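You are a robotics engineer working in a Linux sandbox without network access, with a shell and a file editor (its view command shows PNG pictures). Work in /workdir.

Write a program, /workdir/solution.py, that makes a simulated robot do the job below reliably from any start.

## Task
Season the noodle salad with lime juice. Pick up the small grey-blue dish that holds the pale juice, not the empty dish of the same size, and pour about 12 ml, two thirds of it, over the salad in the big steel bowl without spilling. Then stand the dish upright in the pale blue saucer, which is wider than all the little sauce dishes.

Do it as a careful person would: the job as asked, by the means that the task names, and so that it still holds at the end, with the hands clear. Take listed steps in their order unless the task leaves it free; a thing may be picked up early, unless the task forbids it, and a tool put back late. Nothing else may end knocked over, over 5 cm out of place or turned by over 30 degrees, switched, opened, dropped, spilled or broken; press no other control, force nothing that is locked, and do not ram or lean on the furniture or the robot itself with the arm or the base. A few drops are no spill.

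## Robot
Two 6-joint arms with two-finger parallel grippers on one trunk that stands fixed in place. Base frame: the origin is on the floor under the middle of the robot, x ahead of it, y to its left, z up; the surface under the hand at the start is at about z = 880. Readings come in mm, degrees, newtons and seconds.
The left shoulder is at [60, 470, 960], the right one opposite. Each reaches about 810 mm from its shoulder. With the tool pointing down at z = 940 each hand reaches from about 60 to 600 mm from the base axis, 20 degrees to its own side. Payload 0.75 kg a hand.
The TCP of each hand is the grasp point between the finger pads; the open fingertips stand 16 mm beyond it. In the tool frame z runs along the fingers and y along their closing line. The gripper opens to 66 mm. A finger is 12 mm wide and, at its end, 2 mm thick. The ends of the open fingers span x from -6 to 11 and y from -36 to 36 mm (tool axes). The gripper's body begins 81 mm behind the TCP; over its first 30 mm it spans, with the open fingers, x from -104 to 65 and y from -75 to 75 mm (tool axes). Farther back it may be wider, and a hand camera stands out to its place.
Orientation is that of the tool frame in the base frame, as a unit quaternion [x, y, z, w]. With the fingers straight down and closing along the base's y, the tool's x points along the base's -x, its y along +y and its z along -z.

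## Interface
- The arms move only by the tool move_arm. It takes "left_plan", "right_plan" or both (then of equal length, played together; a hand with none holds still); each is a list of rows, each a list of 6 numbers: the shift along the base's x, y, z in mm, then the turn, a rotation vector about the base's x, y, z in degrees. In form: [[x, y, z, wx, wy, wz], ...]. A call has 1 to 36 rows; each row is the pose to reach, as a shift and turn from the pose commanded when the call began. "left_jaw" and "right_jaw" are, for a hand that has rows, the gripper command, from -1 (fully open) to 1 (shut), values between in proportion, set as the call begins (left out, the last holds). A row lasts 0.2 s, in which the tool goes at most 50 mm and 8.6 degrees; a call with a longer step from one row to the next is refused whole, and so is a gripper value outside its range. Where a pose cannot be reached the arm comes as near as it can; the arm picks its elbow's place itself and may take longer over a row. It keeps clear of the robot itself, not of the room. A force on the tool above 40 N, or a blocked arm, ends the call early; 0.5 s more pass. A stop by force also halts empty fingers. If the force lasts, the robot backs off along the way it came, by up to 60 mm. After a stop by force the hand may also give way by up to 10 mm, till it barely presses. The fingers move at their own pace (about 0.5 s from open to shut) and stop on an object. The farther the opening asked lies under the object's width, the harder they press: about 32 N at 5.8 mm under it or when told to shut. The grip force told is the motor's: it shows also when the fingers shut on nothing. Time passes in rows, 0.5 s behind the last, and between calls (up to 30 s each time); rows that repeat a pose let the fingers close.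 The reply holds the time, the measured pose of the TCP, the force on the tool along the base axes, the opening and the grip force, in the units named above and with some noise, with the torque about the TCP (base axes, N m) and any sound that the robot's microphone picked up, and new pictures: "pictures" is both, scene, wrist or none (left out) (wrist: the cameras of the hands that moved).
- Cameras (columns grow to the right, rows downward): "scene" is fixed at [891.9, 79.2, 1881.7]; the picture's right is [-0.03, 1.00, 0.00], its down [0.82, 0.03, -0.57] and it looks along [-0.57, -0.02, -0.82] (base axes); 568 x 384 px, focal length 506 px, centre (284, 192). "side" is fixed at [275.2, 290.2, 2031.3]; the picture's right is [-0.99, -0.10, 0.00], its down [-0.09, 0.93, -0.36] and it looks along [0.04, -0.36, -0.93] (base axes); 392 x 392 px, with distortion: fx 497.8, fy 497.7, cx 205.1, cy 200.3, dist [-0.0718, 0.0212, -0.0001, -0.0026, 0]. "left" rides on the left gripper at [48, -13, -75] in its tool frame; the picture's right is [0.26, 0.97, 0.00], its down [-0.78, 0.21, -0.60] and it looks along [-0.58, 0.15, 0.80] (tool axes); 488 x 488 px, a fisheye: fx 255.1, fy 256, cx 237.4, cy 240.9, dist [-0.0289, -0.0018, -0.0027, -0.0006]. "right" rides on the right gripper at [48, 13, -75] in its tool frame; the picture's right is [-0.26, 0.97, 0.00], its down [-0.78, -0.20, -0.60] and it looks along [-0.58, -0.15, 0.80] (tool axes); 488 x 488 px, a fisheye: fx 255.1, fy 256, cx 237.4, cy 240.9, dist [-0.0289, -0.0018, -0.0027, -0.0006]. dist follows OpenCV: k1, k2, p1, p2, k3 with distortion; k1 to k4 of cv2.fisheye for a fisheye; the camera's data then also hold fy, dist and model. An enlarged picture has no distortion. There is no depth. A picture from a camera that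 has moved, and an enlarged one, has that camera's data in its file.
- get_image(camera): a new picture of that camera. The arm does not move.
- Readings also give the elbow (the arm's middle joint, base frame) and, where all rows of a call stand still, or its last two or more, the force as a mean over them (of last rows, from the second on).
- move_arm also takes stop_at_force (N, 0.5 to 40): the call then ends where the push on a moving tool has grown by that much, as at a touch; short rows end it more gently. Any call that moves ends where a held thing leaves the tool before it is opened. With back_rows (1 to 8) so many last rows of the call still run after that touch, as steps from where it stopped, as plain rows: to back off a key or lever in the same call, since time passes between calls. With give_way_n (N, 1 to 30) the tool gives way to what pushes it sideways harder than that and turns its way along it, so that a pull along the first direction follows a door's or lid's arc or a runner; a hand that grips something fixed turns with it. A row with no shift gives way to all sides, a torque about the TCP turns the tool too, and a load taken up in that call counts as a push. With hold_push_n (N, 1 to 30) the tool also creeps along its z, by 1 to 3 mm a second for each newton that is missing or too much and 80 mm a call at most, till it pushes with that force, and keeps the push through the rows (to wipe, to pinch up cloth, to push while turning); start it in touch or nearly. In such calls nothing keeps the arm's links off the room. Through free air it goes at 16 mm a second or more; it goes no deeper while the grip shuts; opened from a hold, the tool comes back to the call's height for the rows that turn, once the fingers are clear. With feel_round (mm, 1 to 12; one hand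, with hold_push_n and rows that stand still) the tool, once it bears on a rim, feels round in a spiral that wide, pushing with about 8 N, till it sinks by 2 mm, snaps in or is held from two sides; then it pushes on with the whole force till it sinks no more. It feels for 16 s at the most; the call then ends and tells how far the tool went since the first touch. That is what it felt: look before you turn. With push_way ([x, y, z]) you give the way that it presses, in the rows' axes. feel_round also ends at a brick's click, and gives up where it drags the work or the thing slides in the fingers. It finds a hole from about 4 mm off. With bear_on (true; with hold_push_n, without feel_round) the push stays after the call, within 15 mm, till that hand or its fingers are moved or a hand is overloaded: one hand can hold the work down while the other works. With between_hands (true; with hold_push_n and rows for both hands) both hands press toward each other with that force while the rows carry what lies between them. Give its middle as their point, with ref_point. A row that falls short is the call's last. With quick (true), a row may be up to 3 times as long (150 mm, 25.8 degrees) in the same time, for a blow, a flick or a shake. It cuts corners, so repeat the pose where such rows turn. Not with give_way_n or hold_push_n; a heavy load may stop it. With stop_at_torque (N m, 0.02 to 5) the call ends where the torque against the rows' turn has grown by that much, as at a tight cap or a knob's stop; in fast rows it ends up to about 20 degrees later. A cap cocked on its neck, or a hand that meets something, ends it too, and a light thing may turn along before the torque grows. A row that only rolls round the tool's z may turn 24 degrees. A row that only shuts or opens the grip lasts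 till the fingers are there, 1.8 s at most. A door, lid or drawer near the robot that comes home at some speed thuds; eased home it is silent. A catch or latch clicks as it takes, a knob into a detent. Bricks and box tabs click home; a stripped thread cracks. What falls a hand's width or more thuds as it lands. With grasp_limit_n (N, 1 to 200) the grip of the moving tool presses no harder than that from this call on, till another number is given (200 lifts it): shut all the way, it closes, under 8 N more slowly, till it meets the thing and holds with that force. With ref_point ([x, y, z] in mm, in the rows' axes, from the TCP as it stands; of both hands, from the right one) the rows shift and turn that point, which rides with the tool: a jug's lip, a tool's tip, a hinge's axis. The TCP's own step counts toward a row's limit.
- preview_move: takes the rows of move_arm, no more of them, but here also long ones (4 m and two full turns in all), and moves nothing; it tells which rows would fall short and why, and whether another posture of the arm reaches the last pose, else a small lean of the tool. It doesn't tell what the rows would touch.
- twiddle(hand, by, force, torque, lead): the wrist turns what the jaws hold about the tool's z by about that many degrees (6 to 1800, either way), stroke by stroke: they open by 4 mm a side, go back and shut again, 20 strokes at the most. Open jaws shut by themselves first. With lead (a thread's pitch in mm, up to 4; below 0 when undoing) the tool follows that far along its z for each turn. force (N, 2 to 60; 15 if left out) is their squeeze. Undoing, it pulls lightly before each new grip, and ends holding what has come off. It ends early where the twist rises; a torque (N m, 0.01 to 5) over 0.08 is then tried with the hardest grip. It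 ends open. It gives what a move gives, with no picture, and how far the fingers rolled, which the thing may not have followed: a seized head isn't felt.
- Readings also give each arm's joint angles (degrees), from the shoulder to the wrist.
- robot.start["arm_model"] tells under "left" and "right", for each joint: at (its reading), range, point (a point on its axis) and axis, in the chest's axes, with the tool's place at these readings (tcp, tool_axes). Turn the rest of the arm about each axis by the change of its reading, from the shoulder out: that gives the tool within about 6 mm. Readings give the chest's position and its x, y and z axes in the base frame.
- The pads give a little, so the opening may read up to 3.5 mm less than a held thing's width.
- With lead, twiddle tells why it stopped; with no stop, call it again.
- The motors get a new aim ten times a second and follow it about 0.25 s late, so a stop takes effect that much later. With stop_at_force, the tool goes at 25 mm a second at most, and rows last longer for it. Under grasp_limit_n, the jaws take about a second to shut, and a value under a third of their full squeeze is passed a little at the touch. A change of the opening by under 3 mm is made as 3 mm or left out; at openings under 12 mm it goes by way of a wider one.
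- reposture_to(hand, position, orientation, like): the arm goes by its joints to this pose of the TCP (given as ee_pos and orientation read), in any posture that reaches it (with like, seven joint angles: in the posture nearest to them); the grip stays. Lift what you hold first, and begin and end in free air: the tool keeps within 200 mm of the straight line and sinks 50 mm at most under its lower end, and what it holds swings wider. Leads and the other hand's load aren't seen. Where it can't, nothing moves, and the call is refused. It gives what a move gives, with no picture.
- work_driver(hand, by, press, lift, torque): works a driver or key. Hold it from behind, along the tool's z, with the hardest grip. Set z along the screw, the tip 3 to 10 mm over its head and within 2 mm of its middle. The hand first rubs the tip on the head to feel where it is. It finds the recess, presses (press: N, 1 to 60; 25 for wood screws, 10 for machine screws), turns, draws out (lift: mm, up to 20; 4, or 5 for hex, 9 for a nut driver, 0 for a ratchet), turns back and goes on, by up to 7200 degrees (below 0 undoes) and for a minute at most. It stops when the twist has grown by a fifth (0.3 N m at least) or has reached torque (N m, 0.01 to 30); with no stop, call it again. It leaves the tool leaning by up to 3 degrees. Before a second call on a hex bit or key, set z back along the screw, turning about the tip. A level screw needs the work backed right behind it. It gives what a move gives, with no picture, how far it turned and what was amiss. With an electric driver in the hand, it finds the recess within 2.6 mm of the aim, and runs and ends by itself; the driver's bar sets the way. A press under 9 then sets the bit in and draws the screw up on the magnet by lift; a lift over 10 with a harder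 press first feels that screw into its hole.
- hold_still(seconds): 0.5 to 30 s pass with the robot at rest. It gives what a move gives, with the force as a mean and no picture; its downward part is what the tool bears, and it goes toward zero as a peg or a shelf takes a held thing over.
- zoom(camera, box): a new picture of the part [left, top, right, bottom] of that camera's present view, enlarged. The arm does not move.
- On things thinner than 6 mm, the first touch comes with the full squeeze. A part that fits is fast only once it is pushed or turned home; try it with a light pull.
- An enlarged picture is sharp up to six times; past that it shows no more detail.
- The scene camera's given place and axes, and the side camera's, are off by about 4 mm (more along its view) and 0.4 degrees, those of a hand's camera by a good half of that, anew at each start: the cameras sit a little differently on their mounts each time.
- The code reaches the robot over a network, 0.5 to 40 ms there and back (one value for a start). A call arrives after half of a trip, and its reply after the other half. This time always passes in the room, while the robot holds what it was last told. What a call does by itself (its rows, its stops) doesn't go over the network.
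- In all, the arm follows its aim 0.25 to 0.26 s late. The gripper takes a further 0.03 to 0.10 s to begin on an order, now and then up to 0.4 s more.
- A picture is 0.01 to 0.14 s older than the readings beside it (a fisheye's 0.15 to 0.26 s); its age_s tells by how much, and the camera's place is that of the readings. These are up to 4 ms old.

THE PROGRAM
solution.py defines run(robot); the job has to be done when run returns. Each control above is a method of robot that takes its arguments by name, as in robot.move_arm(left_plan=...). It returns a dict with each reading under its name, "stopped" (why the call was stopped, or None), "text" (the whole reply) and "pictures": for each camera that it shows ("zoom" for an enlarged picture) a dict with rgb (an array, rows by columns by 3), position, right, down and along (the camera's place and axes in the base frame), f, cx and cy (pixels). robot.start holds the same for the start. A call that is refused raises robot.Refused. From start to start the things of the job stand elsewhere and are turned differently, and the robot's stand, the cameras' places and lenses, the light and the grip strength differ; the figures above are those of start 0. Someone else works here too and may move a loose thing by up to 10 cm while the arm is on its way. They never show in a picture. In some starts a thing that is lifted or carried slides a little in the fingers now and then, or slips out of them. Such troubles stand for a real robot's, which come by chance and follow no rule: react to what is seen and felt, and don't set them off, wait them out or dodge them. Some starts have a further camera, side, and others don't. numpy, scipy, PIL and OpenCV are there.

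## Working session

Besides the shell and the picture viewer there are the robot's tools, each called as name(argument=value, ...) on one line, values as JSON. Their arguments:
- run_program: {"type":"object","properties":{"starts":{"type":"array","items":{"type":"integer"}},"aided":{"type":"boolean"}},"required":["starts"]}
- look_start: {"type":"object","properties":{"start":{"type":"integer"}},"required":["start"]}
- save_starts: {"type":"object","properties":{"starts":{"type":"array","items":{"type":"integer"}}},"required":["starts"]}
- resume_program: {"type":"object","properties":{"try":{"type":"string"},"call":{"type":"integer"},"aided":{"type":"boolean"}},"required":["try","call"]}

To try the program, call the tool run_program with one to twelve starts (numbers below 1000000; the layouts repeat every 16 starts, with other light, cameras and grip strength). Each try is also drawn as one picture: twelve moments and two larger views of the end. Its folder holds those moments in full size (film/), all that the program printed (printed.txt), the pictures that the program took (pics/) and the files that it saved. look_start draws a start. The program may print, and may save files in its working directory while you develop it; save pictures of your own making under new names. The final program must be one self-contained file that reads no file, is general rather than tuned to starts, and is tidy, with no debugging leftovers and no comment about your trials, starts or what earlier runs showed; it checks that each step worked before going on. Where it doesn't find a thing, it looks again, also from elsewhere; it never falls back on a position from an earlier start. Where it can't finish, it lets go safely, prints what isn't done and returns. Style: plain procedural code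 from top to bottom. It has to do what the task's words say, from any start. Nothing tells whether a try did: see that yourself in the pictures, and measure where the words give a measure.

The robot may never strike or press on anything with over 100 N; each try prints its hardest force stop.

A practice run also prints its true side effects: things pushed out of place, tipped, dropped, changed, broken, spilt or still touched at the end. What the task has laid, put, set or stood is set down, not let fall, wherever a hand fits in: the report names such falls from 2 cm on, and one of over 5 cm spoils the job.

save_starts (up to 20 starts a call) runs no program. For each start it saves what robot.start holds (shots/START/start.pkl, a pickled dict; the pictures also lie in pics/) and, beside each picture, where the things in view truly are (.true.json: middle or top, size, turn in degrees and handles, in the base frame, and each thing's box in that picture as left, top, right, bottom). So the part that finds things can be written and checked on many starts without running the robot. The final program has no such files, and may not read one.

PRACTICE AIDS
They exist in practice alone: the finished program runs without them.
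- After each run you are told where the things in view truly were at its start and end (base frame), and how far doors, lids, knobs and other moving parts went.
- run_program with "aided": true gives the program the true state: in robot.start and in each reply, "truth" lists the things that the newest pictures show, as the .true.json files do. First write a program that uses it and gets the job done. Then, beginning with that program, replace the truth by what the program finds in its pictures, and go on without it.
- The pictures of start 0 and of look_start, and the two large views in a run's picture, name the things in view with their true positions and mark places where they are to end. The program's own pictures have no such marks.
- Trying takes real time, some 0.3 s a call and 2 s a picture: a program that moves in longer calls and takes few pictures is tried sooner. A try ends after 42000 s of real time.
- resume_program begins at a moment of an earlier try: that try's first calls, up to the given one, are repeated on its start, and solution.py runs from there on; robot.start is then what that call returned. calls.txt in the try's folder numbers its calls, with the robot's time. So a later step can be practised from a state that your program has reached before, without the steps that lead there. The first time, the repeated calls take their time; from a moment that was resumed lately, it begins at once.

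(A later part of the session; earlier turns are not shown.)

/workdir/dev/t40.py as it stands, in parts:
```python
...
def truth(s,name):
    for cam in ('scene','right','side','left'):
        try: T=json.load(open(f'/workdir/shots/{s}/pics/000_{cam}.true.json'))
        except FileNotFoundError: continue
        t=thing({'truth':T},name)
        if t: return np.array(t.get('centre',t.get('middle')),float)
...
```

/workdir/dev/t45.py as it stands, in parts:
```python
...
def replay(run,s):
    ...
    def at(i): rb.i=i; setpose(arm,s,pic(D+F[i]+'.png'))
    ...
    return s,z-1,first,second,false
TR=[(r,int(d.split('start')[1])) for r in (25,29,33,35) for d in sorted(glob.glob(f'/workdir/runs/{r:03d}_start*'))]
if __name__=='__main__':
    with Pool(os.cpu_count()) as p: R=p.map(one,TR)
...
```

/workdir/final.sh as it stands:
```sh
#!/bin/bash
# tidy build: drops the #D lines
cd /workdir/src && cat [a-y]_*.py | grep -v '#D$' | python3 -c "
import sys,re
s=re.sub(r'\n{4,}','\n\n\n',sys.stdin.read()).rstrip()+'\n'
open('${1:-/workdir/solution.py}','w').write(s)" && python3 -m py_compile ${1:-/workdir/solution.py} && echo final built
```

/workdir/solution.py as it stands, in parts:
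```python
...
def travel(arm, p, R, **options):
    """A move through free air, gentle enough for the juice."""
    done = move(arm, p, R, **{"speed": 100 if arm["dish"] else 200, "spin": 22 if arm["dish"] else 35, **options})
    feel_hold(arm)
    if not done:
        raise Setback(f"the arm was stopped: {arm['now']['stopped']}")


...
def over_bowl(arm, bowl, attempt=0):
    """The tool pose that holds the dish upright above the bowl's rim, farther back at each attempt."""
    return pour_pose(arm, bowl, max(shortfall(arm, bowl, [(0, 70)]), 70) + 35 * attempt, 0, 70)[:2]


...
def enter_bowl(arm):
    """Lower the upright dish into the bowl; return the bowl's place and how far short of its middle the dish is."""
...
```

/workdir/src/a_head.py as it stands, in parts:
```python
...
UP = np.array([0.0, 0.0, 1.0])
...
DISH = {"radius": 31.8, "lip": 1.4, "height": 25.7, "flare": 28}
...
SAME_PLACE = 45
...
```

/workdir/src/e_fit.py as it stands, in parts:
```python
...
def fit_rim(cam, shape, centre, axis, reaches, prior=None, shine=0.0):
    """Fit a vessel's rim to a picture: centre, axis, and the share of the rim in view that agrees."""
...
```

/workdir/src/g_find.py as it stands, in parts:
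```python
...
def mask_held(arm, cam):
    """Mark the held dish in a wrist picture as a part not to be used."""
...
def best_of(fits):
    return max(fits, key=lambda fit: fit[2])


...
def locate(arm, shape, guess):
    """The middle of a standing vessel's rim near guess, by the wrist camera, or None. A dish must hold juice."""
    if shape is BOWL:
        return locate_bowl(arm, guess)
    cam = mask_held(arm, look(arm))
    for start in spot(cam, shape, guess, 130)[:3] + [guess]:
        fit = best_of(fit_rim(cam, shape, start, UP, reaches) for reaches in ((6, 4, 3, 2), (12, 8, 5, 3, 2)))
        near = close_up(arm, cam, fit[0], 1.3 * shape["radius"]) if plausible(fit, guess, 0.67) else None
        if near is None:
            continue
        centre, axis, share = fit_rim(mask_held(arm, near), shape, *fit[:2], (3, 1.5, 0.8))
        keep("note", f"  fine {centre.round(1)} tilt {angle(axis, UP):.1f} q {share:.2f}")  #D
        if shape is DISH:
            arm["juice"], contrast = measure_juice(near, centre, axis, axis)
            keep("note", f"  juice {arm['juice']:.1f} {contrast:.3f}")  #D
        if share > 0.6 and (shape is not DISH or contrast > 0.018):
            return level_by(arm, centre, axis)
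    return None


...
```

View /workdir/dev/m191.png

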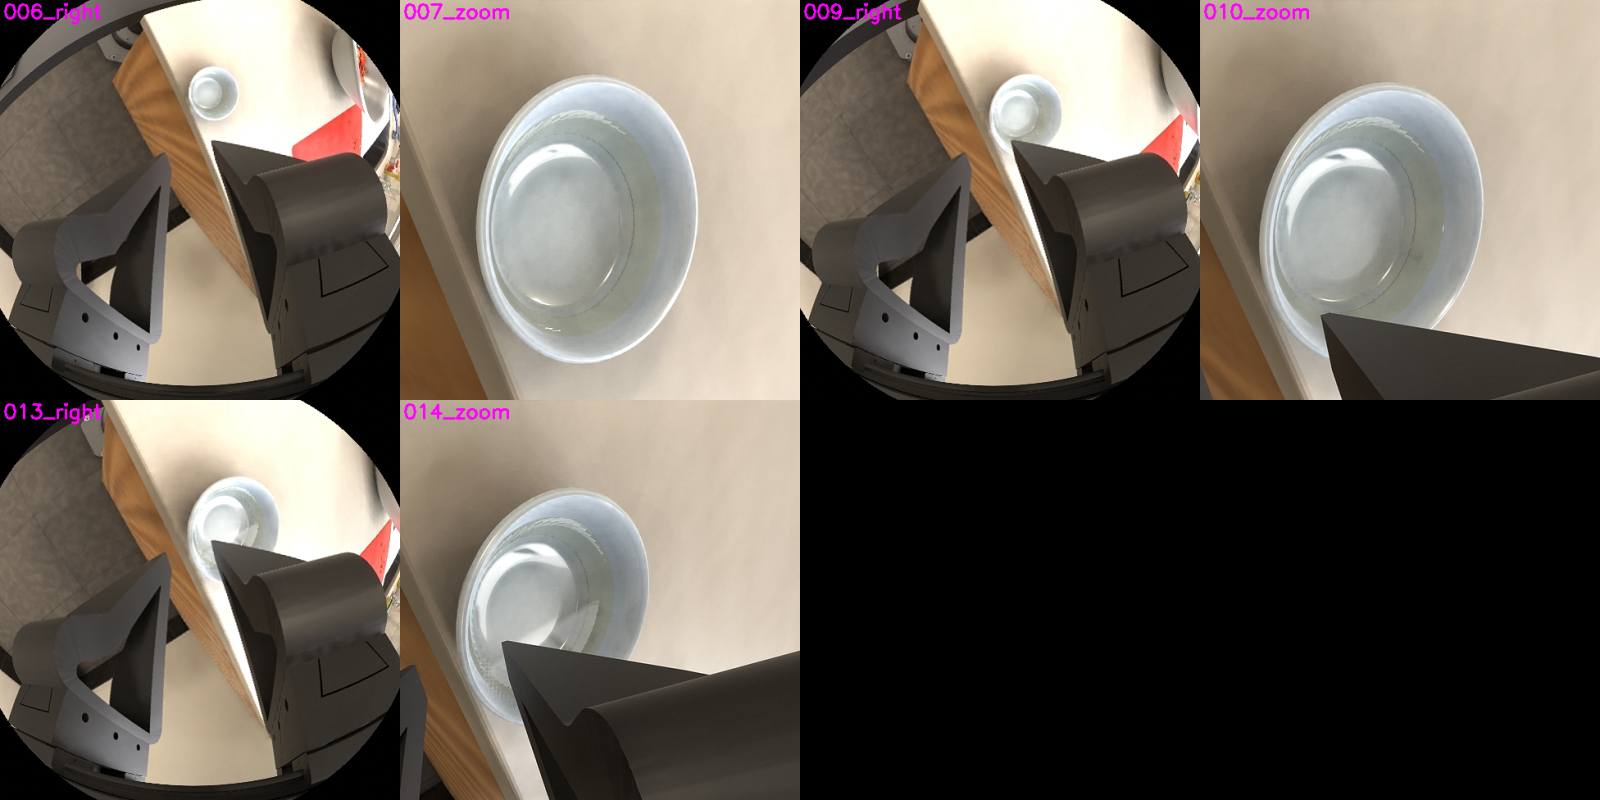

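```bash
cd /workdir/dev && cat > t49.py <<'E'
from t45 import *
import time
def one(a):
    run,s=a; arm,at,F,B,z=replay(run,s); arm['dish']=None; out=[]; rng=np.random.default_rng(s)
    dish=np.r_[truth(s,'lime')[:2],905.7]
    for k,i in enumerate((z-1,z+1,z+3)):
        if i+1>=len(F) or 'right' not in F[i] or 'zoom' not in F[i+1]: break
        at(i); sk=arm['skew']; R=[]; t=time.process_time()
        for j in range(5):
            arm['skew']=Rot.from_rotvec(np.radians(rng.normal(0,.4,3)))*sk
            d=locate(arm,DISH,dish+rng.normal(0,[6,6,1] if k==0 else 1.5,3))
            R.append((d,arm['skew'],arm['juice']))
        P=np.array([r[0] for r in R if r[0] is not None])
        if len(P)==0: out.append((s,k,'none')); continue
        m=np.median(P,0); e=np.linalg.norm(P-m,axis=1); b=[r for r in R if r[0] is not None][e.argmin()]
        if len(P)<5 or e.max()>2 or abs(b[2]-21.2)>.9: out.append((run,s,k,len(P),e.round(1),np.round([r[2] for r in R],1),round((time.process_time()-t)/5,2)))
        dish,arm['skew']=b[:2]
    return out
if __name__=='__main__':
    TR=[(r,int(d.split('start')[1])) for r in (25,29,33,35,40) for d in sorted(glob.glob(f'/workdir/runs/{r:03d}_start*'))]
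    with Pool(2) as p:
        for r in p.map(one,TR):
            for x in r: print(*x)
E
echo OLD; OMP_NUM_THREADS=1 python3 t49.py; cd ../src && python3 - <<'E'
def sub(f,a,b):
    s=open(f).read(); assert s.count(a)==1,(f,a); open(f,'w').write(s.replace(a,b))
sub('g_find.py','''        fit = best_of(fit_rim(cam, shape, start, UP, reaches) for reaches in ((6, 4, 3, 2), (12, 8, 5, 3, 2)))
''','''        # A fit may catch on an edge beside the rim, so the best of several is kept.
        seeds = [start, guess] if 0 < np.linalg.norm(start - guess) < SAME_PLACE else [start]
        fit = best_of(fit_rim(cam, shape, seed, UP, reaches)
                      for seed in seeds for reaches in ((3, 2, 2), (6, 4, 3, 2), (12, 8, 5, 3, 2)))
''')
sub('g_find.py','''        centre, axis, share = fit_rim(mask_held(arm, near), shape, *fit[:2], (3, 1.5, 0.8))
''','''        centre, axis, share = best_of(fit_rim(mask_held(arm, near), shape, *seed, (3, 1.5, 0.8))
                                      for seed in (fit[:2], (start, UP)))
''')
E
cd ../dev; echo NEW; OMP_NUM_THREADS=1 python3 t49.py
```

```text
OLD
25 161 2 5 [0.1 0.3 9.5 9.5 0.5] [22.7 22.7 21.1 21.1 22.4] 0.22
33 182 0 5 [0.  1.5 2.  0.  0.2] [21.1 21.3 21.3 21.1 21.1] 0.19
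35 193 1 5 [ 0.1  0.2  0.   1.  20.2] [21.1 21.1 21.1 21.1 23.6] 0.21
40 193 1 5 [ 0.1  0.2  0.   1.1 23.6] [21.1 21.1 21.1 21.1 23.8] 0.2
40 193 2 5 [ 0.  18.8  0.   0.3  0.4] [21.1 24.5 21.5 21.3 21.1] 0.19
NEW
33 182 0 5 [0.  1.5 2.  0.  0.2] [21.1 21.3 21.3 21.1 21.1] 0.35
```

```bash
cd /workdir && ./final.sh /workdir/dev/final_036.py && cat > dev/dry.py <<'E'


_locate, _recover, _calibrate = locate, recover, calibrate
def locate(arm, shape, guess):
    found = _locate(arm, shape, guess)
    if found is None or np.linalg.norm(found - guess) > 35:
        print('look', shape['radius'], round(arm['now']['time_s']), guess.round(), None if found is None else found.round())
    return found


def recover(arm):
    import sys
    print('setback', round(arm['now']['time_s']), sys.exc_info()[1])
    return _recover(arm)


def calibrate(arm, cam):
    ok = _calibrate(arm, cam)
    if not ok:
        print('no calibration')
    return ok


def pour(arm):
    bowl, short = enter_bowl(arm)
    print('entered', bowl.round(), short, 'full', round(arm['full'], 1))
    travel(arm, *over_bowl(arm, bowl), speed=60)
    arm['poured'] = True
E
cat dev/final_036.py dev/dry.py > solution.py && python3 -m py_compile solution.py
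```

```text
final built
```

run_program(starts=[1000,1001,1002,1003,1004,1005,1006,1007,1008,1009,1010,1011], aided=true)

```text
start 1000: the program ran to its end; ended at 74 s after 65 calls; force stops 0; side effects: none; picture: runs/041_start1000/film.png
truly, at the start (base frame, mm): grey-blue dish of lime juice middle [394.0, -148.0, 893.0], turned 19.0 degrees; big steel salad bowl middle [360.0, 70.0, 929.0], turned -90.0 degrees; saucer top [555.0, -219.0, 884.0], turned -90.0 degrees; slice of tomato middle [307.0, -8.0, 926.0], turned -90.0 degrees; crumb of minced pork middle [372.0, -12.0, 914.0], turned -87.0 degrees; strip of chilli middle [369.0, -9.0, 909.0], turned -73.0 degrees; slice of tomato middle [313.0, 18.0, 914.0], turned -92.0 degrees; strip of chilli middle [285.0, 24.0, 918.0], turned -78.0 degrees; pinch of chopped herbs middle [328.0, 7.0, 903.0], turned -90.0 degrees; pinch of chopped herbs middle [366.0, 4.0, 903.0], turned -90.0 degrees; slice of tomato middle [335.0, 29.0, 917.0], turned -91.0 degrees; pinch of chopped herbs middle [304.0, 26.0, 903.0], turned -90.0 degrees; crumb of minced pork middle [289.0, 47.0, 910.0], turned -89.0 degrees; pinch of chopped herbs middle [345.0, 30.0, 903.0], turned -91.0 degrees; strip of chilli middle [370.0, 36.0, 913.0], turned -83.0 degrees; pinch of chopped herbs middle [402.0, 12.0, 903.0], turned -90.0 degrees
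truly, at the end (base frame, mm): grey-blue dish of lime juice middle [555.0, -221.0, 898.0], turned -48.0 degrees; big steel salad bowl middle [360.0, 70.0, 929.0], turned -90.0 degrees; saucer top [553.0, -221.0, 884.0], turned -90.0 degrees; pale blue saucer middle [553.0, -221.0, 891.0], turned -90.0 degrees; strip of chilli middle [683.0, -218.0, 896.0], turned -88.0 degrees; half onion middle [634.0, -115.0, 895.0], turned -90.0 degrees; lilac dish of chilli strips middle [684.0, -228.0, 890.0], turned -90.0 degrees; strip of chilli middle [690.0, -221.0, 895.0], turned -89.0 degrees; strip of chilli middle [707.0, -233.0, 901.0], turned -90.0 degrees; strip of chilli middle [707.0, -237.0, 899.0], turned -91.0 degrees; half onion middle [626.0, -24.0, 895.0], turned -90.0 degrees; crumb of minced pork middle [371.0, -12.0, 914.0], turned -85.0 degrees; strip of chilli middle [369.0, -9.0, 909.0], turned -73.0 degrees; top drawer middle [439.0, -115.0, 764.0], slid to 0.0 (shut 0.0, open 475.0); red cutting mat middle [630.0, -14.0, 881.0], turned -92.0 degrees; pinch of chopped herbs middle [402.0, 12.0, 903.0], turned -90.0 degrees
truly, parts that move: top drawer slides from 0 (shut) to 475 (open) mm: 0 at the start, 0 to 0 on the way, 0 at the end
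entered [364.  65. 974.] 55 full 21.3
The dish stands in the saucer.

start 1001: the program ran to its end; ended at 76 s after 65 calls; force stops 0; side effects: none; picture: runs/041_start1001/film.png
truly, at the start (base frame, mm): grey-blue dish of lime juice middle [422.0, -161.0, 893.0], turned 101.0 degrees; big steel salad bowl middle [360.0, 120.0, 929.0], turned -90.0 degrees; saucer top [555.0, -169.0, 884.0], turned -90.0 degrees; slice of tomato middle [307.0, 42.0, 926.0], turned -90.0 degrees; crumb of minced pork middle [372.0, 38.0, 914.0], turned -87.0 degrees; crumb of minced pork middle [361.0, 43.0, 911.0], turned -86.0 degrees; strip of chilli middle [369.0, 41.0, 909.0], turned -73.0 degrees; crumb of minced pork middle [352.0, 46.0, 910.0], turned -90.0 degrees; slice of tomato middle [313.0, 68.0, 914.0], turned -92.0 degrees; strip of chilli middle [285.0, 74.0, 918.0], turned -78.0 degrees; pinch of chopped herbs middle [328.0, 57.0, 903.0], turned -90.0 degrees; pinch of chopped herbs middle [366.0, 54.0, 903.0], turned -90.0 degrees; slice of tomato middle [357.0, 192.0, 915.0], turned -88.0 degrees; slice of tomato middle [350.0, 184.0, 919.0], turned -88.0 degrees; slice of tomato middle [335.0, 79.0, 917.0], turned -91.0 degrees; strip of chilli middle [391.0, 188.0, 917.0], turned -85.0 degrees
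truly, at the end (base frame, mm): grey-blue dish of lime juice middle [555.0, -170.0, 898.0], turned 36.0 degrees; big steel salad bowl middle [360.0, 120.0, 929.0], turned -90.0 degrees; saucer top [555.0, -170.0, 884.0], turned -91.0 degrees; pale blue saucer middle [555.0, -170.0, 891.0], turned -91.0 degrees; strip of chilli middle [683.0, -168.0, 896.0], turned -88.0 degrees; half onion middle [634.0, -65.0, 895.0], turned -90.0 degrees; lilac dish of chilli strips middle [684.0, -178.0, 890.0], turned -90.0 degrees; strip of chilli middle [690.0, -171.0, 895.0], turned -89.0 degrees; strip of chilli middle [707.0, -183.0, 901.0], turned -90.0 degrees; strip of chilli middle [707.0, -187.0, 899.0], turned -91.0 degrees; half onion middle [626.0, 26.0, 895.0], turned -90.0 degrees; crumb of minced pork middle [372.0, 38.0, 914.0], turned -87.0 degrees; strip of chilli middle [369.0, 41.0, 909.0], turned -73.0 degrees; crumb of minced pork middle [361.0, 43.0, 911.0], turned -86.0 degrees; red cutting mat middle [630.0, 36.0, 881.0], turned -92.0 degrees; pinch of chopped herbs middle [402.0, 62.0, 903.0], turned -90.0 degrees
entered [363. 115. 974.] 55 full 21.5
The dish stands in the saucer.

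start 1002: the program ran to its end; ended at 75 s after 66 calls; force stops 0; side effects: none; picture: runs/041_start1002/film.png
truly, at the start (base frame, mm): grey-blue dish of lime juice middle [286.0, -82.0, 893.0], turned 154.0 degrees; big steel salad bowl middle [360.0, 120.0, 929.0], turned -90.0 degrees; saucer top [555.0, -169.0, 884.0], turned -90.0 degrees; slice of tomato middle [285.0, 124.0, 921.0], turned -80.0 degrees; slice of tomato middle [307.0, 42.0, 926.0], turned -90.0 degrees; strip of chilli middle [285.0, 74.0, 918.0], turned -78.0 degrees; slice of tomato middle [294.0, 125.0, 916.0], turned -90.0 degrees; crumb of minced pork middle [289.0, 97.0, 910.0], turned -89.0 degrees; slice of tomato middle [335.0, 79.0, 917.0], turned -91.0 degrees; slice of tomato middle [329.0, 147.0, 919.0], turned -89.0 degrees; slice of tomato middle [313.0, 68.0, 914.0], turned -92.0 degrees; pinch of chopped herbs middle [283.0, 110.0, 917.0], turned -88.0 degrees; slice of tomato middle [315.0, 119.0, 910.0], turned -90.0 degrees; slice of tomato middle [361.0, 136.0, 918.0], turned -89.0 degrees; pinch of chopped herbs middle [293.0, 156.0, 915.0], turned -91.0 degrees; slice of tomato middle [326.0, 157.0, 911.0], turned -89.0 degrees
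truly, at the end (base frame, mm): grey-blue dish of lime juice middle [557.0, -167.0, 898.0], turned 121.0 degrees; big steel salad bowl middle [360.0, 120.0, 929.0], turned -90.0 degrees; saucer top [555.0, -169.0, 884.0], turned -90.0 degrees; pale blue saucer middle [555.0, -169.0, 891.0], turned -90.0 degrees; strip of chilli middle [683.0, -168.0, 896.0], turned -88.0 degrees; half onion middle [634.0, -65.0, 895.0], turned -90.0 degrees; lilac dish of chilli strips middle [684.0, -178.0, 890.0], turned -90.0 degrees; strip of chilli middle [690.0, -171.0, 895.0], turned -89.0 degrees; strip of chilli middle [707.0, -183.0, 901.0], turned -90.0 degrees; strip of chilli middle [707.0, -187.0, 899.0], turned -91.0 degrees; slice of tomato middle [285.0, 124.0, 921.0], turned -80.0 degrees; slice of tomato middle [307.0, 42.0, 926.0], turned -90.0 degrees; strip of chilli middle [285.0, 74.0, 918.0], turned -78.0 degrees; slice of tomato middle [294.0, 125.0, 916.0], turned -90.0 degrees; slice of tomato middle [335.0, 79.0, 917.0], turned -91.0 degrees; slice of tomato middle [329.0, 147.0, 919.0], turned -89.0 degrees
entered [354. 131. 974.] 55 full 21.3
The dish stands in the saucer.

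start 1003: the program ran to its end; ended at 77 s after 64 calls; force stops 0; side effects: none; picture: runs/041_start1003/film.png
truly, at the start (base frame, mm): grey-blue dish of lime juice middle [482.0, -290.0, 893.0], turned 88.0 degrees; big steel salad bowl middle [410.0, 20.0, 929.0], turned -90.0 degrees; saucer top [605.0, -269.0, 884.0], turned -90.0 degrees; slice of tomato middle [357.0, -58.0, 926.0], turned -90.0 degrees; strip of chilli middle [335.0, -26.0, 918.0], turned -78.0 degrees; slice of tomato middle [363.0, -32.0, 914.0], turned -92.0 degrees; crumb of minced pork middle [422.0, -62.0, 914.0], turned -87.0 degrees; pinch of chopped herbs middle [378.0, -43.0, 903.0], turned -90.0 degrees; strip of chilli middle [419.0, -59.0, 909.0], turned -73.0 degrees; slice of tomato middle [385.0, -21.0, 917.0], turned -91.0 degrees; pinch of chopped herbs middle [354.0, -24.0, 903.0], turned -90.0 degrees; pinch of chopped herbs middle [416.0, -46.0, 903.0], turned -90.0 degrees; slice of tomato middle [335.0, 24.0, 921.0], turned -80.0 degrees; pinch of chopped herbs middle [333.0, 10.0, 917.0], turned -88.0 degrees; pinch of chopped herbs middle [395.0, -20.0, 903.0], turned -91.0 degrees; slice of tomato middle [344.0, 25.0, 916.0], turned -90.0 degrees
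truly, at the end (base frame, mm): grey-blue dish of lime juice middle [606.0, -270.0, 898.0], turned 10.0 degrees; big steel salad bowl middle [410.0, 20.0, 929.0], turned -90.0 degrees; saucer top [605.0, -269.0, 884.0], turned -90.0 degrees; pale blue saucer middle [605.0, -269.0, 891.0], turned -90.0 degrees; half onion middle [684.0, -165.0, 895.0], turned -90.0 degrees; strip of chilli middle [733.0, -268.0, 896.0], turned -88.0 degrees; lilac dish of chilli strips middle [734.0, -277.0, 890.0], turned -90.0 degrees; strip of chilli middle [740.0, -270.0, 895.0], turned -89.0 degrees; strip of chilli middle [757.0, -283.0, 901.0], turned -90.0 degrees; strip of chilli middle [757.0, -287.0, 899.0], turned -91.0 degrees; crumb of minced pork middle [422.0, -62.0, 914.0], turned -87.0 degrees; strip of chilli middle [419.0, -59.0, 909.0], turned -73.0 degrees; half onion middle [676.0, -74.0, 895.0], turned -90.0 degrees; pinch of chopped herbs middle [452.0, -38.0, 903.0], turned -90.0 degrees; pinch of chopped herbs middle [416.0, -46.0, 903.0], turned -90.0 degrees; red cutting mat middle [680.0, -64.0, 881.0], turned -92.0 degrees
entered [416.  14. 971.] 55 full 21.3
The dish stands in the saucer.

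start 1004: the program ran to its end; ended at 76 s after 65 calls; force stops 0; side effects: none; picture: runs/041_start1004/film.png
truly, at the start (base frame, mm): grey-blue dish of lime juice middle [464.0, -142.0, 893.0], turned 178.0 degrees; big steel salad bowl middle [410.0, 70.0, 929.0], turned -90.0 degrees; saucer top [605.0, -219.0, 884.0], turned -90.0 degrees; slice of tomato middle [357.0, -8.0, 926.0], turned -90.0 degrees; strip of chilli middle [335.0, 24.0, 918.0], turned -78.0 degrees; slice of tomato middle [363.0, 18.0, 914.0], turned -92.0 degrees; crumb of minced pork middle [402.0, -4.0, 910.0], turned -90.0 degrees; crumb of minced pork middle [411.0, -8.0, 911.0], turned -86.0 degrees; slice of tomato middle [385.0, 29.0, 917.0], turned -91.0 degrees; pinch of chopped herbs middle [378.0, 7.0, 903.0], turned -90.0 degrees; pinch of chopped herbs middle [354.0, 26.0, 903.0], turned -90.0 degrees; crumb of minced pork middle [422.0, -12.0, 914.0], turned -87.0 degrees; strip of chilli middle [419.0, -9.0, 909.0], turned -73.0 degrees; slice of tomato middle [335.0, 74.0, 921.0], turned -80.0 degrees; pinch of chopped herbs middle [333.0, 60.0, 917.0], turned -88.0 degrees; slice of tomato middle [344.0, 75.0, 916.0], turned -90.0 degrees
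truly, at the end (base frame, mm): grey-blue dish of lime juice middle [606.0, -220.0, 898.0], turned 102.0 degrees; big steel salad bowl middle [410.0, 70.0, 929.0], turned -90.0 degrees; saucer top [605.0, -219.0, 884.0], turned -90.0 degrees; pale blue saucer middle [605.0, -219.0, 891.0], turned -90.0 degrees; half onion middle [684.0, -115.0, 895.0], turned -90.0 degrees; strip of chilli middle [733.0, -218.0, 896.0], turned -88.0 degrees; lilac dish of chilli strips middle [734.0, -228.0, 890.0], turned -90.0 degrees; strip of chilli middle [740.0, -221.0, 895.0], turned -89.0 degrees; strip of chilli middle [757.0, -233.0, 901.0], turned -90.0 degrees; strip of chilli middle [757.0, -237.0, 899.0], turned -91.0 degrees; crumb of minced pork middle [421.0, -12.0, 914.0], turned -85.0 degrees; strip of chilli middle [419.0, -9.0, 909.0], turned -73.0 degrees; half onion middle [676.0, -24.0, 895.0], turned -90.0 degrees; crumb of minced pork middle [411.0, -7.0, 911.0], turned -86.0 degrees; crumb of minced pork middle [402.0, -4.0, 910.0], turned -90.0 degrees; pinch of chopped herbs middle [452.0, 12.0, 903.0], turned -90.0 degrees
entered [416.  59. 971.] 55 full 21.5
The dish stands in the saucer.

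start 1005: the program ran to its end; ended at 75 s after 65 calls; force stops 0; side effects: none; picture: runs/041_start1005/film.png
truly, at the start (base frame, mm): grey-blue dish of lime juice middle [432.0, -116.0, 893.0], turned 44.0 degrees; big steel salad bowl middle [360.0, 120.0, 929.0], turned -90.0 degrees; saucer top [555.0, -169.0, 884.0], turned -90.0 degrees; slice of tomato middle [307.0, 42.0, 926.0], turned -90.0 degrees; crumb of minced pork middle [372.0, 38.0, 914.0], turned -87.0 degrees; strip of chilli middle [369.0, 41.0, 909.0], turned -73.0 degrees; slice of tomato middle [313.0, 68.0, 914.0], turned -92.0 degrees; pinch of chopped herbs middle [328.0, 57.0, 903.0], turned -90.0 degrees; strip of chilli middle [285.0, 74.0, 918.0], turned -78.0 degrees; pinch of chopped herbs middle [366.0, 54.0, 903.0], turned -90.0 degrees; slice of tomato middle [335.0, 79.0, 917.0], turned -91.0 degrees; pinch of chopped herbs middle [304.0, 76.0, 903.0], turned -90.0 degrees; pinch of chopped herbs middle [402.0, 62.0, 903.0], turned -90.0 degrees; pinch of chopped herbs middle [345.0, 80.0, 903.0], turned -91.0 degrees; strip of chilli middle [370.0, 86.0, 913.0], turned -83.0 degrees; pale blue saucer middle [555.0, -169.0, 891.0], turned -90.0 degrees
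truly, at the end (base frame, mm): grey-blue dish of lime juice middle [552.0, -169.0, 898.0], turned -27.0 degrees; big steel salad bowl middle [360.0, 120.0, 929.0], turned -90.0 degrees; saucer top [553.0, -171.0, 884.0], turned -91.0 degrees; pale blue saucer middle [553.0, -171.0, 891.0], turned -91.0 degrees; strip of chilli middle [683.0, -168.0, 896.0], turned -88.0 degrees; half onion middle [634.0, -65.0, 895.0], turned -90.0 degrees; lilac dish of chilli strips middle [684.0, -177.0, 890.0], turned -90.0 degrees; strip of chilli middle [690.0, -170.0, 895.0], turned -89.0 degrees; strip of chilli middle [707.0, -183.0, 901.0], turned -90.0 degrees; strip of chilli middle [707.0, -187.0, 899.0], turned -91.0 degrees; half onion middle [626.0, 26.0, 895.0], turned -90.0 degrees; strip of chilli middle [369.0, 41.0, 909.0], turned -73.0 degrees; red cutting mat middle [630.0, 36.0, 881.0], turned -92.0 degrees; pinch of chopped herbs middle [402.0, 62.0, 903.0], turned -90.0 degrees; pinch of chopped herbs middle [366.0, 54.0, 903.0], turned -90.0 degrees; slice of tomato middle [307.0, 42.0, 926.0], turned -90.0 degrees
entered [364. 115. 972.] 55 full 21.3
The dish stands in the saucer.

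start 1006: the program ran to its end; ended at 75 s after 65 calls; force stops 0; side effects: none; picture: runs/041_start1006/film.png
truly, at the start (base frame, mm): grey-blue dish of lime juice middle [405.0, -246.0, 893.0], turned -94.0 degrees; big steel salad bowl middle [410.0, 70.0, 929.0], turned -90.0 degrees; saucer top [605.0, -219.0, 884.0], turned -90.0 degrees; slice of tomato middle [357.0, -8.0, 926.0], turned -90.0 degrees; strip of chilli middle [335.0, 24.0, 918.0], turned -78.0 degrees; slice of tomato middle [363.0, 18.0, 914.0], turned -92.0 degrees; strip of chilli middle [419.0, -9.0, 909.0], turned -73.0 degrees; pinch of chopped herbs middle [378.0, 7.0, 903.0], turned -90.0 degrees; slice of tomato middle [385.0, 29.0, 917.0], turned -91.0 degrees; pinch of chopped herbs middle [416.0, 4.0, 903.0], turned -90.0 degrees; pinch of chopped herbs middle [354.0, 26.0, 903.0], turned -90.0 degrees; pinch of chopped herbs middle [395.0, 30.0, 903.0], turned -91.0 degrees; strip of chilli middle [420.0, 36.0, 913.0], turned -83.0 degrees; slice of tomato middle [335.0, 74.0, 921.0], turned -80.0 degrees; pinch of chopped herbs middle [333.0, 60.0, 917.0], turned -88.0 degrees; forkful of glass noodles with pork middle [372.0, 30.0, 892.0], turned -90.0 degrees
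truly, at the end (base frame, mm): grey-blue dish of lime juice middle [606.0, -218.0, 898.0], turned -155.0 degrees; big steel salad bowl middle [410.0, 70.0, 929.0], turned -90.0 degrees; saucer top [605.0, -219.0, 884.0], turned -90.0 degrees; pale blue saucer middle [605.0, -220.0, 891.0], turned -90.0 degrees; strip of chilli middle [733.0, -218.0, 896.0], turned -88.0 degrees; half onion middle [684.0, -115.0, 895.0], turned -90.0 degrees; lilac dish of chilli strips middle [734.0, -228.0, 890.0], turned -90.0 degrees; strip of chilli middle [740.0, -221.0, 895.0], turned -89.0 degrees; strip of chilli middle [757.0, -233.0, 901.0], turned -90.0 degrees; strip of chilli middle [757.0, -237.0, 899.0], turned -91.0 degrees; half onion middle [676.0, -24.0, 895.0], turned -90.0 degrees; strip of chilli middle [419.0, -9.0, 909.0], turned -73.0 degrees; red cutting mat middle [680.0, -14.0, 881.0], turned -92.0 degrees; pinch of chopped herbs middle [452.0, 12.0, 903.0], turned -90.0 degrees; pinch of chopped herbs middle [416.0, 4.0, 903.0], turned -90.0 degrees; slice of tomato middle [357.0, -8.0, 926.0], turned -90.0 degrees
entered [410.  70. 974.] 55 full 21.3
The dish stands in the saucer.

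start 1007: the program ran to its end; ended at 77 s after 66 calls; force stops 0; side effects: none; picture: runs/041_start1007/film.png
truly, at the start (base frame, mm): grey-blue dish of lime juice middle [327.0, -129.0, 893.0], turned 133.0 degrees; big steel salad bowl middle [410.0, 70.0, 929.0], turned -90.0 degrees; saucer top [605.0, -219.0, 884.0], turned -90.0 degrees; slice of tomato middle [357.0, -8.0, 926.0], turned -90.0 degrees; strip of chilli middle [335.0, 24.0, 918.0], turned -78.0 degrees; slice of tomato middle [363.0, 18.0, 914.0], turned -92.0 degrees; crumb of minced pork middle [411.0, -7.0, 911.0], turned -86.0 degrees; strip of chilli middle [419.0, -9.0, 909.0], turned -73.0 degrees; pinch of chopped herbs middle [378.0, 7.0, 903.0], turned -90.0 degrees; slice of tomato middle [385.0, 29.0, 917.0], turned -91.0 degrees; pinch of chopped herbs middle [416.0, 4.0, 903.0], turned -90.0 degrees; pinch of chopped herbs middle [354.0, 26.0, 903.0], turned -90.0 degrees; pinch of chopped herbs middle [395.0, 30.0, 903.0], turned -91.0 degrees; strip of chilli middle [420.0, 36.0, 913.0], turned -83.0 degrees; slice of tomato middle [335.0, 74.0, 921.0], turned -80.0 degrees; pinch of chopped herbs middle [333.0, 60.0, 917.0], turned -88.0 degrees
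truly, at the end (base frame, mm): grey-blue dish of lime juice middle [605.0, -219.0, 898.0], turned 95.0 degrees; big steel salad bowl middle [410.0, 70.0, 929.0], turned -90.0 degrees; saucer top [605.0, -220.0, 884.0], turned -90.0 degrees; pale blue saucer middle [605.0, -220.0, 891.0], turned -90.0 degrees; strip of chilli middle [733.0, -218.0, 896.0], turned -88.0 degrees; half onion middle [684.0, -115.0, 895.0], turned -90.0 degrees; lilac dish of chilli strips middle [734.0, -227.0, 890.0], turned -90.0 degrees; strip of chilli middle [740.0, -220.0, 895.0], turned -89.0 degrees; strip of chilli middle [757.0, -233.0, 901.0], turned -90.0 degrees; strip of chilli middle [757.0, -237.0, 899.0], turned -91.0 degrees; half onion middle [676.0, -24.0, 895.0], turned -90.0 degrees; strip of chilli middle [419.0, -9.0, 909.0], turned -73.0 degrees; crumb of minced pork middle [411.0, -7.0, 911.0], turned -86.0 degrees; red cutting mat middle [680.0, -14.0, 881.0], turned -92.0 degrees; pinch of chopped herbs middle [452.0, 12.0, 903.0], turned -90.0 degrees; pinch of chopped herbs middle [416.0, 4.0, 903.0], turned -90.0 degrees
entered [411.  66. 976.] 55 full 20.9
The dish stands in the saucer.

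start 1008: the program ran to its end; ended at 73 s after 65 calls; force stops 0; side effects: none; picture: runs/041_start1008/film.png
truly, at the start (base frame, mm): grey-blue dish of lime juice middle [340.0, -212.0, 893.0], turned 140.0 degrees; big steel salad bowl middle [360.0, 20.0, 929.0], turned -90.0 degrees; saucer top [555.0, -269.0, 884.0], turned -90.0 degrees; slice of tomato middle [307.0, -58.0, 926.0], turned -90.0 degrees; crumb of minced pork middle [372.0, -62.0, 914.0], turned -87.0 degrees; crumb of minced pork middle [361.0, -57.0, 911.0], turned -86.0 degrees; strip of chilli middle [369.0, -59.0, 909.0], turned -73.0 degrees; slice of tomato middle [313.0, -32.0, 914.0], turned -92.0 degrees; strip of chilli middle [285.0, -26.0, 918.0], turned -78.0 degrees; pinch of chopped herbs middle [328.0, -43.0, 903.0], turned -90.0 degrees; pinch of chopped herbs middle [366.0, -46.0, 903.0], turned -90.0 degrees; crumb of minced pork middle [382.0, -43.0, 911.0], turned -90.0 degrees; slice of tomato middle [335.0, -21.0, 917.0], turned -91.0 degrees; pinch of chopped herbs middle [304.0, -24.0, 903.0], turned -90.0 degrees; pinch of chopped herbs middle [402.0, -38.0, 903.0], turned -90.0 degrees; pinch of chopped herbs middle [345.0, -20.0, 903.0], turned -91.0 degrees
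truly, at the end (base frame, mm): grey-blue dish of lime juice middle [553.0, -270.0, 898.0], turned 76.0 degrees; big steel salad bowl middle [360.0, 20.0, 929.0], turned -90.0 degrees; saucer top [553.0, -270.0, 884.0], turned -90.0 degrees; pale blue saucer middle [553.0, -270.0, 891.0], turned -90.0 degrees; half onion middle [634.0, -165.0, 895.0], turned -90.0 degrees; strip of chilli middle [683.0, -268.0, 896.0], turned -88.0 degrees; lilac dish of chilli strips middle [684.0, -278.0, 890.0], turned -90.0 degrees; strip of chilli middle [690.0, -271.0, 895.0], turned -89.0 degrees; strip of chilli middle [707.0, -283.0, 901.0], turned -90.0 degrees; strip of chilli middle [707.0, -287.0, 899.0], turned -91.0 degrees; crumb of minced pork middle [371.0, -62.0, 914.0], turned -85.0 degrees; half onion middle [626.0, -74.0, 895.0], turned -90.0 degrees; strip of chilli middle [369.0, -59.0, 909.0], turned -73.0 degrees; crumb of minced pork middle [361.0, -57.0, 911.0], turned -86.0 degrees; crumb of minced pork middle [382.0, -43.0, 911.0], turned -90.0 degrees; pinch of chopped herbs middle [402.0, -38.0, 903.0], turned -90.0 degrees
truly, parts that move: top drawer slides from 0 (shut) to 475 (open) mm: 0 at the start, 0 to 0 on the way, 0 at the end
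entered [363.  23. 973.] 55 full 21.1
The dish stands in the saucer.

start 1009: the program ran to its end; ended at 79 s after 66 calls; force stops 0; side effects: none; picture: runs/041_start1009/film.png
truly, at the start (base frame, mm): grey-blue dish of lime juice middle [329.0, -220.0, 893.0], turned -17.0 degrees; big steel salad bowl middle [360.0, 170.0, 929.0], turned -90.0 degrees; saucer top [555.0, -119.0, 884.0], turned -90.0 degrees; slice of tomato middle [307.0, 92.0, 926.0], turned -90.0 degrees; slice of tomato middle [357.0, 242.0, 915.0], turned -88.0 degrees; slice of tomato middle [350.0, 234.0, 919.0], turned -88.0 degrees; strip of chilli middle [391.0, 238.0, 917.0], turned -85.0 degrees; crumb of minced pork middle [372.0, 88.0, 914.0], turned -87.0 degrees; pinch of chopped herbs middle [352.0, 237.0, 903.0], turned -90.0 degrees; strip of chilli middle [347.0, 219.0, 916.0], turned -74.0 degrees; crumb of minced pork middle [361.0, 93.0, 911.0], turned -86.0 degrees; strip of chilli middle [397.0, 233.0, 916.0], turned -82.0 degrees; strip of chilli middle [381.0, 224.0, 919.0], turned -81.0 degrees; crumb of minced pork middle [352.0, 96.0, 910.0], turned -90.0 degrees; pinch of chopped herbs middle [314.0, 227.0, 910.0], turned -89.0 degrees; strip of chilli middle [369.0, 91.0, 909.0], turned -73.0 degrees
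truly, at the end (base frame, mm): grey-blue dish of lime juice middle [553.0, -120.0, 898.0], turned -61.0 degrees; big steel salad bowl middle [360.0, 170.0, 929.0], turned -90.0 degrees; saucer top [551.0, -123.0, 884.0], turned -90.0 degrees; pale blue saucer middle [551.0, -123.0, 891.0], turned -90.0 degrees; strip of chilli middle [683.0, -118.0, 896.0], turned -88.0 degrees; lilac dish of chilli strips middle [684.0, -128.0, 890.0], turned -90.0 degrees; half onion middle [634.0, -15.0, 895.0], turned -90.0 degrees; strip of chilli middle [690.0, -121.0, 895.0], turned -89.0 degrees; strip of chilli middle [707.0, -133.0, 901.0], turned -90.0 degrees; strip of chilli middle [707.0, -137.0, 899.0], turned -91.0 degrees; half onion middle [626.0, 76.0, 895.0], turned -90.0 degrees; crumb of minced pork middle [372.0, 88.0, 914.0], turned -87.0 degrees; strip of chilli middle [369.0, 91.0, 909.0], turned -73.0 degrees; crumb of minced pork middle [361.0, 93.0, 911.0], turned -86.0 degrees; red cutting mat middle [630.0, 86.0, 881.0], turned -92.0 degrees; pinch of chopped herbs middle [402.0, 112.0, 903.0], turned -90.0 degrees
entered [358. 175. 972.] 55 full 21.3
The dish stands in the saucer.

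start 1010: the program ran to its end; ended at 79 s after 68 calls; force stops 0; side effects: none; picture: runs/041_start1010/film.png
truly, at the start (base frame, mm): grey-blue dish of lime juice middle [396.0, -143.0, 893.0], turned -139.0 degrees; big steel salad bowl middle [410.0, 70.0, 929.0], turned -90.0 degrees; saucer top [605.0, -219.0, 884.0], turned -90.0 degrees; slice of tomato middle [357.0, -8.0, 926.0], turned -90.0 degrees; strip of chilli middle [335.0, 24.0, 918.0], turned -78.0 degrees; slice of tomato middle [363.0, 18.0, 914.0], turned -92.0 degrees; strip of chilli middle [419.0, -9.0, 909.0], turned -73.0 degrees; pinch of chopped herbs middle [378.0, 7.0, 903.0], turned -90.0 degrees; slice of tomato middle [385.0, 29.0, 917.0], turned -91.0 degrees; pinch of chopped herbs middle [416.0, 4.0, 903.0], turned -90.0 degrees; pinch of chopped herbs middle [354.0, 26.0, 903.0], turned -90.0 degrees; pinch of chopped herbs middle [395.0, 30.0, 903.0], turned -91.0 degrees; strip of chilli middle [420.0, 36.0, 913.0], turned -83.0 degrees; slice of tomato middle [335.0, 74.0, 921.0], turned -80.0 degrees; pinch of chopped herbs middle [333.0, 60.0, 917.0], turned -88.0 degrees; pinch of chopped herbs middle [452.0, 12.0, 903.0], turned -90.0 degrees
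truly, at the end (base frame, mm): grey-blue dish of lime juice middle [604.0, -224.0, 898.0], turned 160.0 degrees; big steel salad bowl middle [410.0, 70.0, 929.0], turned -90.0 degrees; saucer top [602.0, -222.0, 884.0], turned -94.0 degrees; pale blue saucer middle [602.0, -222.0, 891.0], turned -94.0 degrees; strip of chilli middle [733.0, -218.0, 896.0], turned -88.0 degrees; half onion middle [684.0, -115.0, 895.0], turned -90.0 degrees; lilac dish of chilli strips middle [734.0, -227.0, 890.0], turned -90.0 degrees; strip of chilli middle [740.0, -220.0, 895.0], turned -89.0 degrees; strip of chilli middle [757.0, -233.0, 901.0], turned -90.0 degrees; strip of chilli middle [757.0, -237.0, 899.0], turned -91.0 degrees; half onion middle [676.0, -24.0, 895.0], turned -90.0 degrees; strip of chilli middle [419.0, -9.0, 909.0], turned -73.0 degrees; red cutting mat middle [680.0, -14.0, 881.0], turned -92.0 degrees; pinch of chopped herbs middle [452.0, 12.0, 903.0], turned -90.0 degrees; pinch of chopped herbs middle [416.0, 4.0, 903.0], turned -90.0 degrees; slice of tomato middle [357.0, -8.0, 926.0], turned -90.0 degrees
entered [412.  61. 979.] 55 full 20.9
The dish stands in the saucer.

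start 1011: the program ran to its end; ended at 78 s after 67 calls; force stops 0; side effects: none; picture: runs/041_start1011/film.png
truly, at the start (base frame, mm): grey-blue dish of lime juice middle [419.0, -222.0, 893.0], turned 57.0 degrees; big steel salad bowl middle [360.0, 20.0, 929.0], turned -90.0 degrees; saucer top [555.0, -269.0, 884.0], turned -90.0 degrees; slice of tomato middle [307.0, -58.0, 926.0], turned -90.0 degrees; strip of chilli middle [369.0, -59.0, 909.0], turned -73.0 degrees; slice of tomato middle [313.0, -32.0, 914.0], turned -92.0 degrees; pinch of chopped herbs middle [328.0, -43.0, 903.0], turned -90.0 degrees; strip of chilli middle [285.0, -26.0, 918.0], turned -78.0 degrees; pinch of chopped herbs middle [366.0, -46.0, 903.0], turned -90.0 degrees; slice of tomato middle [335.0, -21.0, 917.0], turned -91.0 degrees; pinch of chopped herbs middle [304.0, -24.0, 903.0], turned -90.0 degrees; pinch of chopped herbs middle [402.0, -38.0, 903.0], turned -90.0 degrees; strip of chilli middle [370.0, -14.0, 913.0], turned -83.0 degrees; pinch of chopped herbs middle [345.0, -20.0, 903.0], turned -91.0 degrees; strip of chilli middle [391.0, -6.0, 922.0], turned -90.0 degrees; pale blue saucer middle [555.0, -269.0, 891.0], turned -90.0 degrees
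truly, at the end (base frame, mm): grey-blue dish of lime juice middle [555.0, -270.0, 898.0], turned -19.0 degrees; big steel salad bowl middle [360.0, 20.0, 929.0], turned -90.0 degrees; saucer top [553.0, -270.0, 884.0], turned -90.0 degrees; pale blue saucer middle [553.0, -270.0, 891.0], turned -90.0 degrees; half onion middle [634.0, -165.0, 895.0], turned -90.0 degrees; strip of chilli middle [683.0, -268.0, 896.0], turned -88.0 degrees; lilac dish of chilli strips middle [684.0, -278.0, 890.0], turned -90.0 degrees; strip of chilli middle [690.0, -271.0, 895.0], turned -89.0 degrees; strip of chilli middle [707.0, -283.0, 901.0], turned -90.0 degrees; strip of chilli middle [707.0, -287.0, 899.0], turned -91.0 degrees; half onion middle [626.0, -74.0, 895.0], turned -90.0 degrees; pinch of chopped herbs middle [402.0, -38.0, 903.0], turned -90.0 degrees; red cutting mat middle [630.0, -64.0, 881.0], turned -92.0 degrees; pinch of chopped herbs middle [366.0, -46.0, 903.0], turned -90.0 degrees; slice of tomato middle [307.0, -58.0, 926.0], turned -90.0 degrees; pinch of chopped herbs middle [423.0, -12.0, 903.0], turned -90.0 degrees
entered [365.  24. 968.] 55 full 21.3
The dish stands in the saucer.
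```

```bash
cd /workdir && cp dev/final_036.py solution.py && python3 -m py_compile solution.py && (python3 -m pyflakes solution.py 2>/dev/null; awk 'length>120' solution.py; grep -n 'keep(\|pickle\|truth\|open(' solution.py; true)
```

```text
(no output)
```

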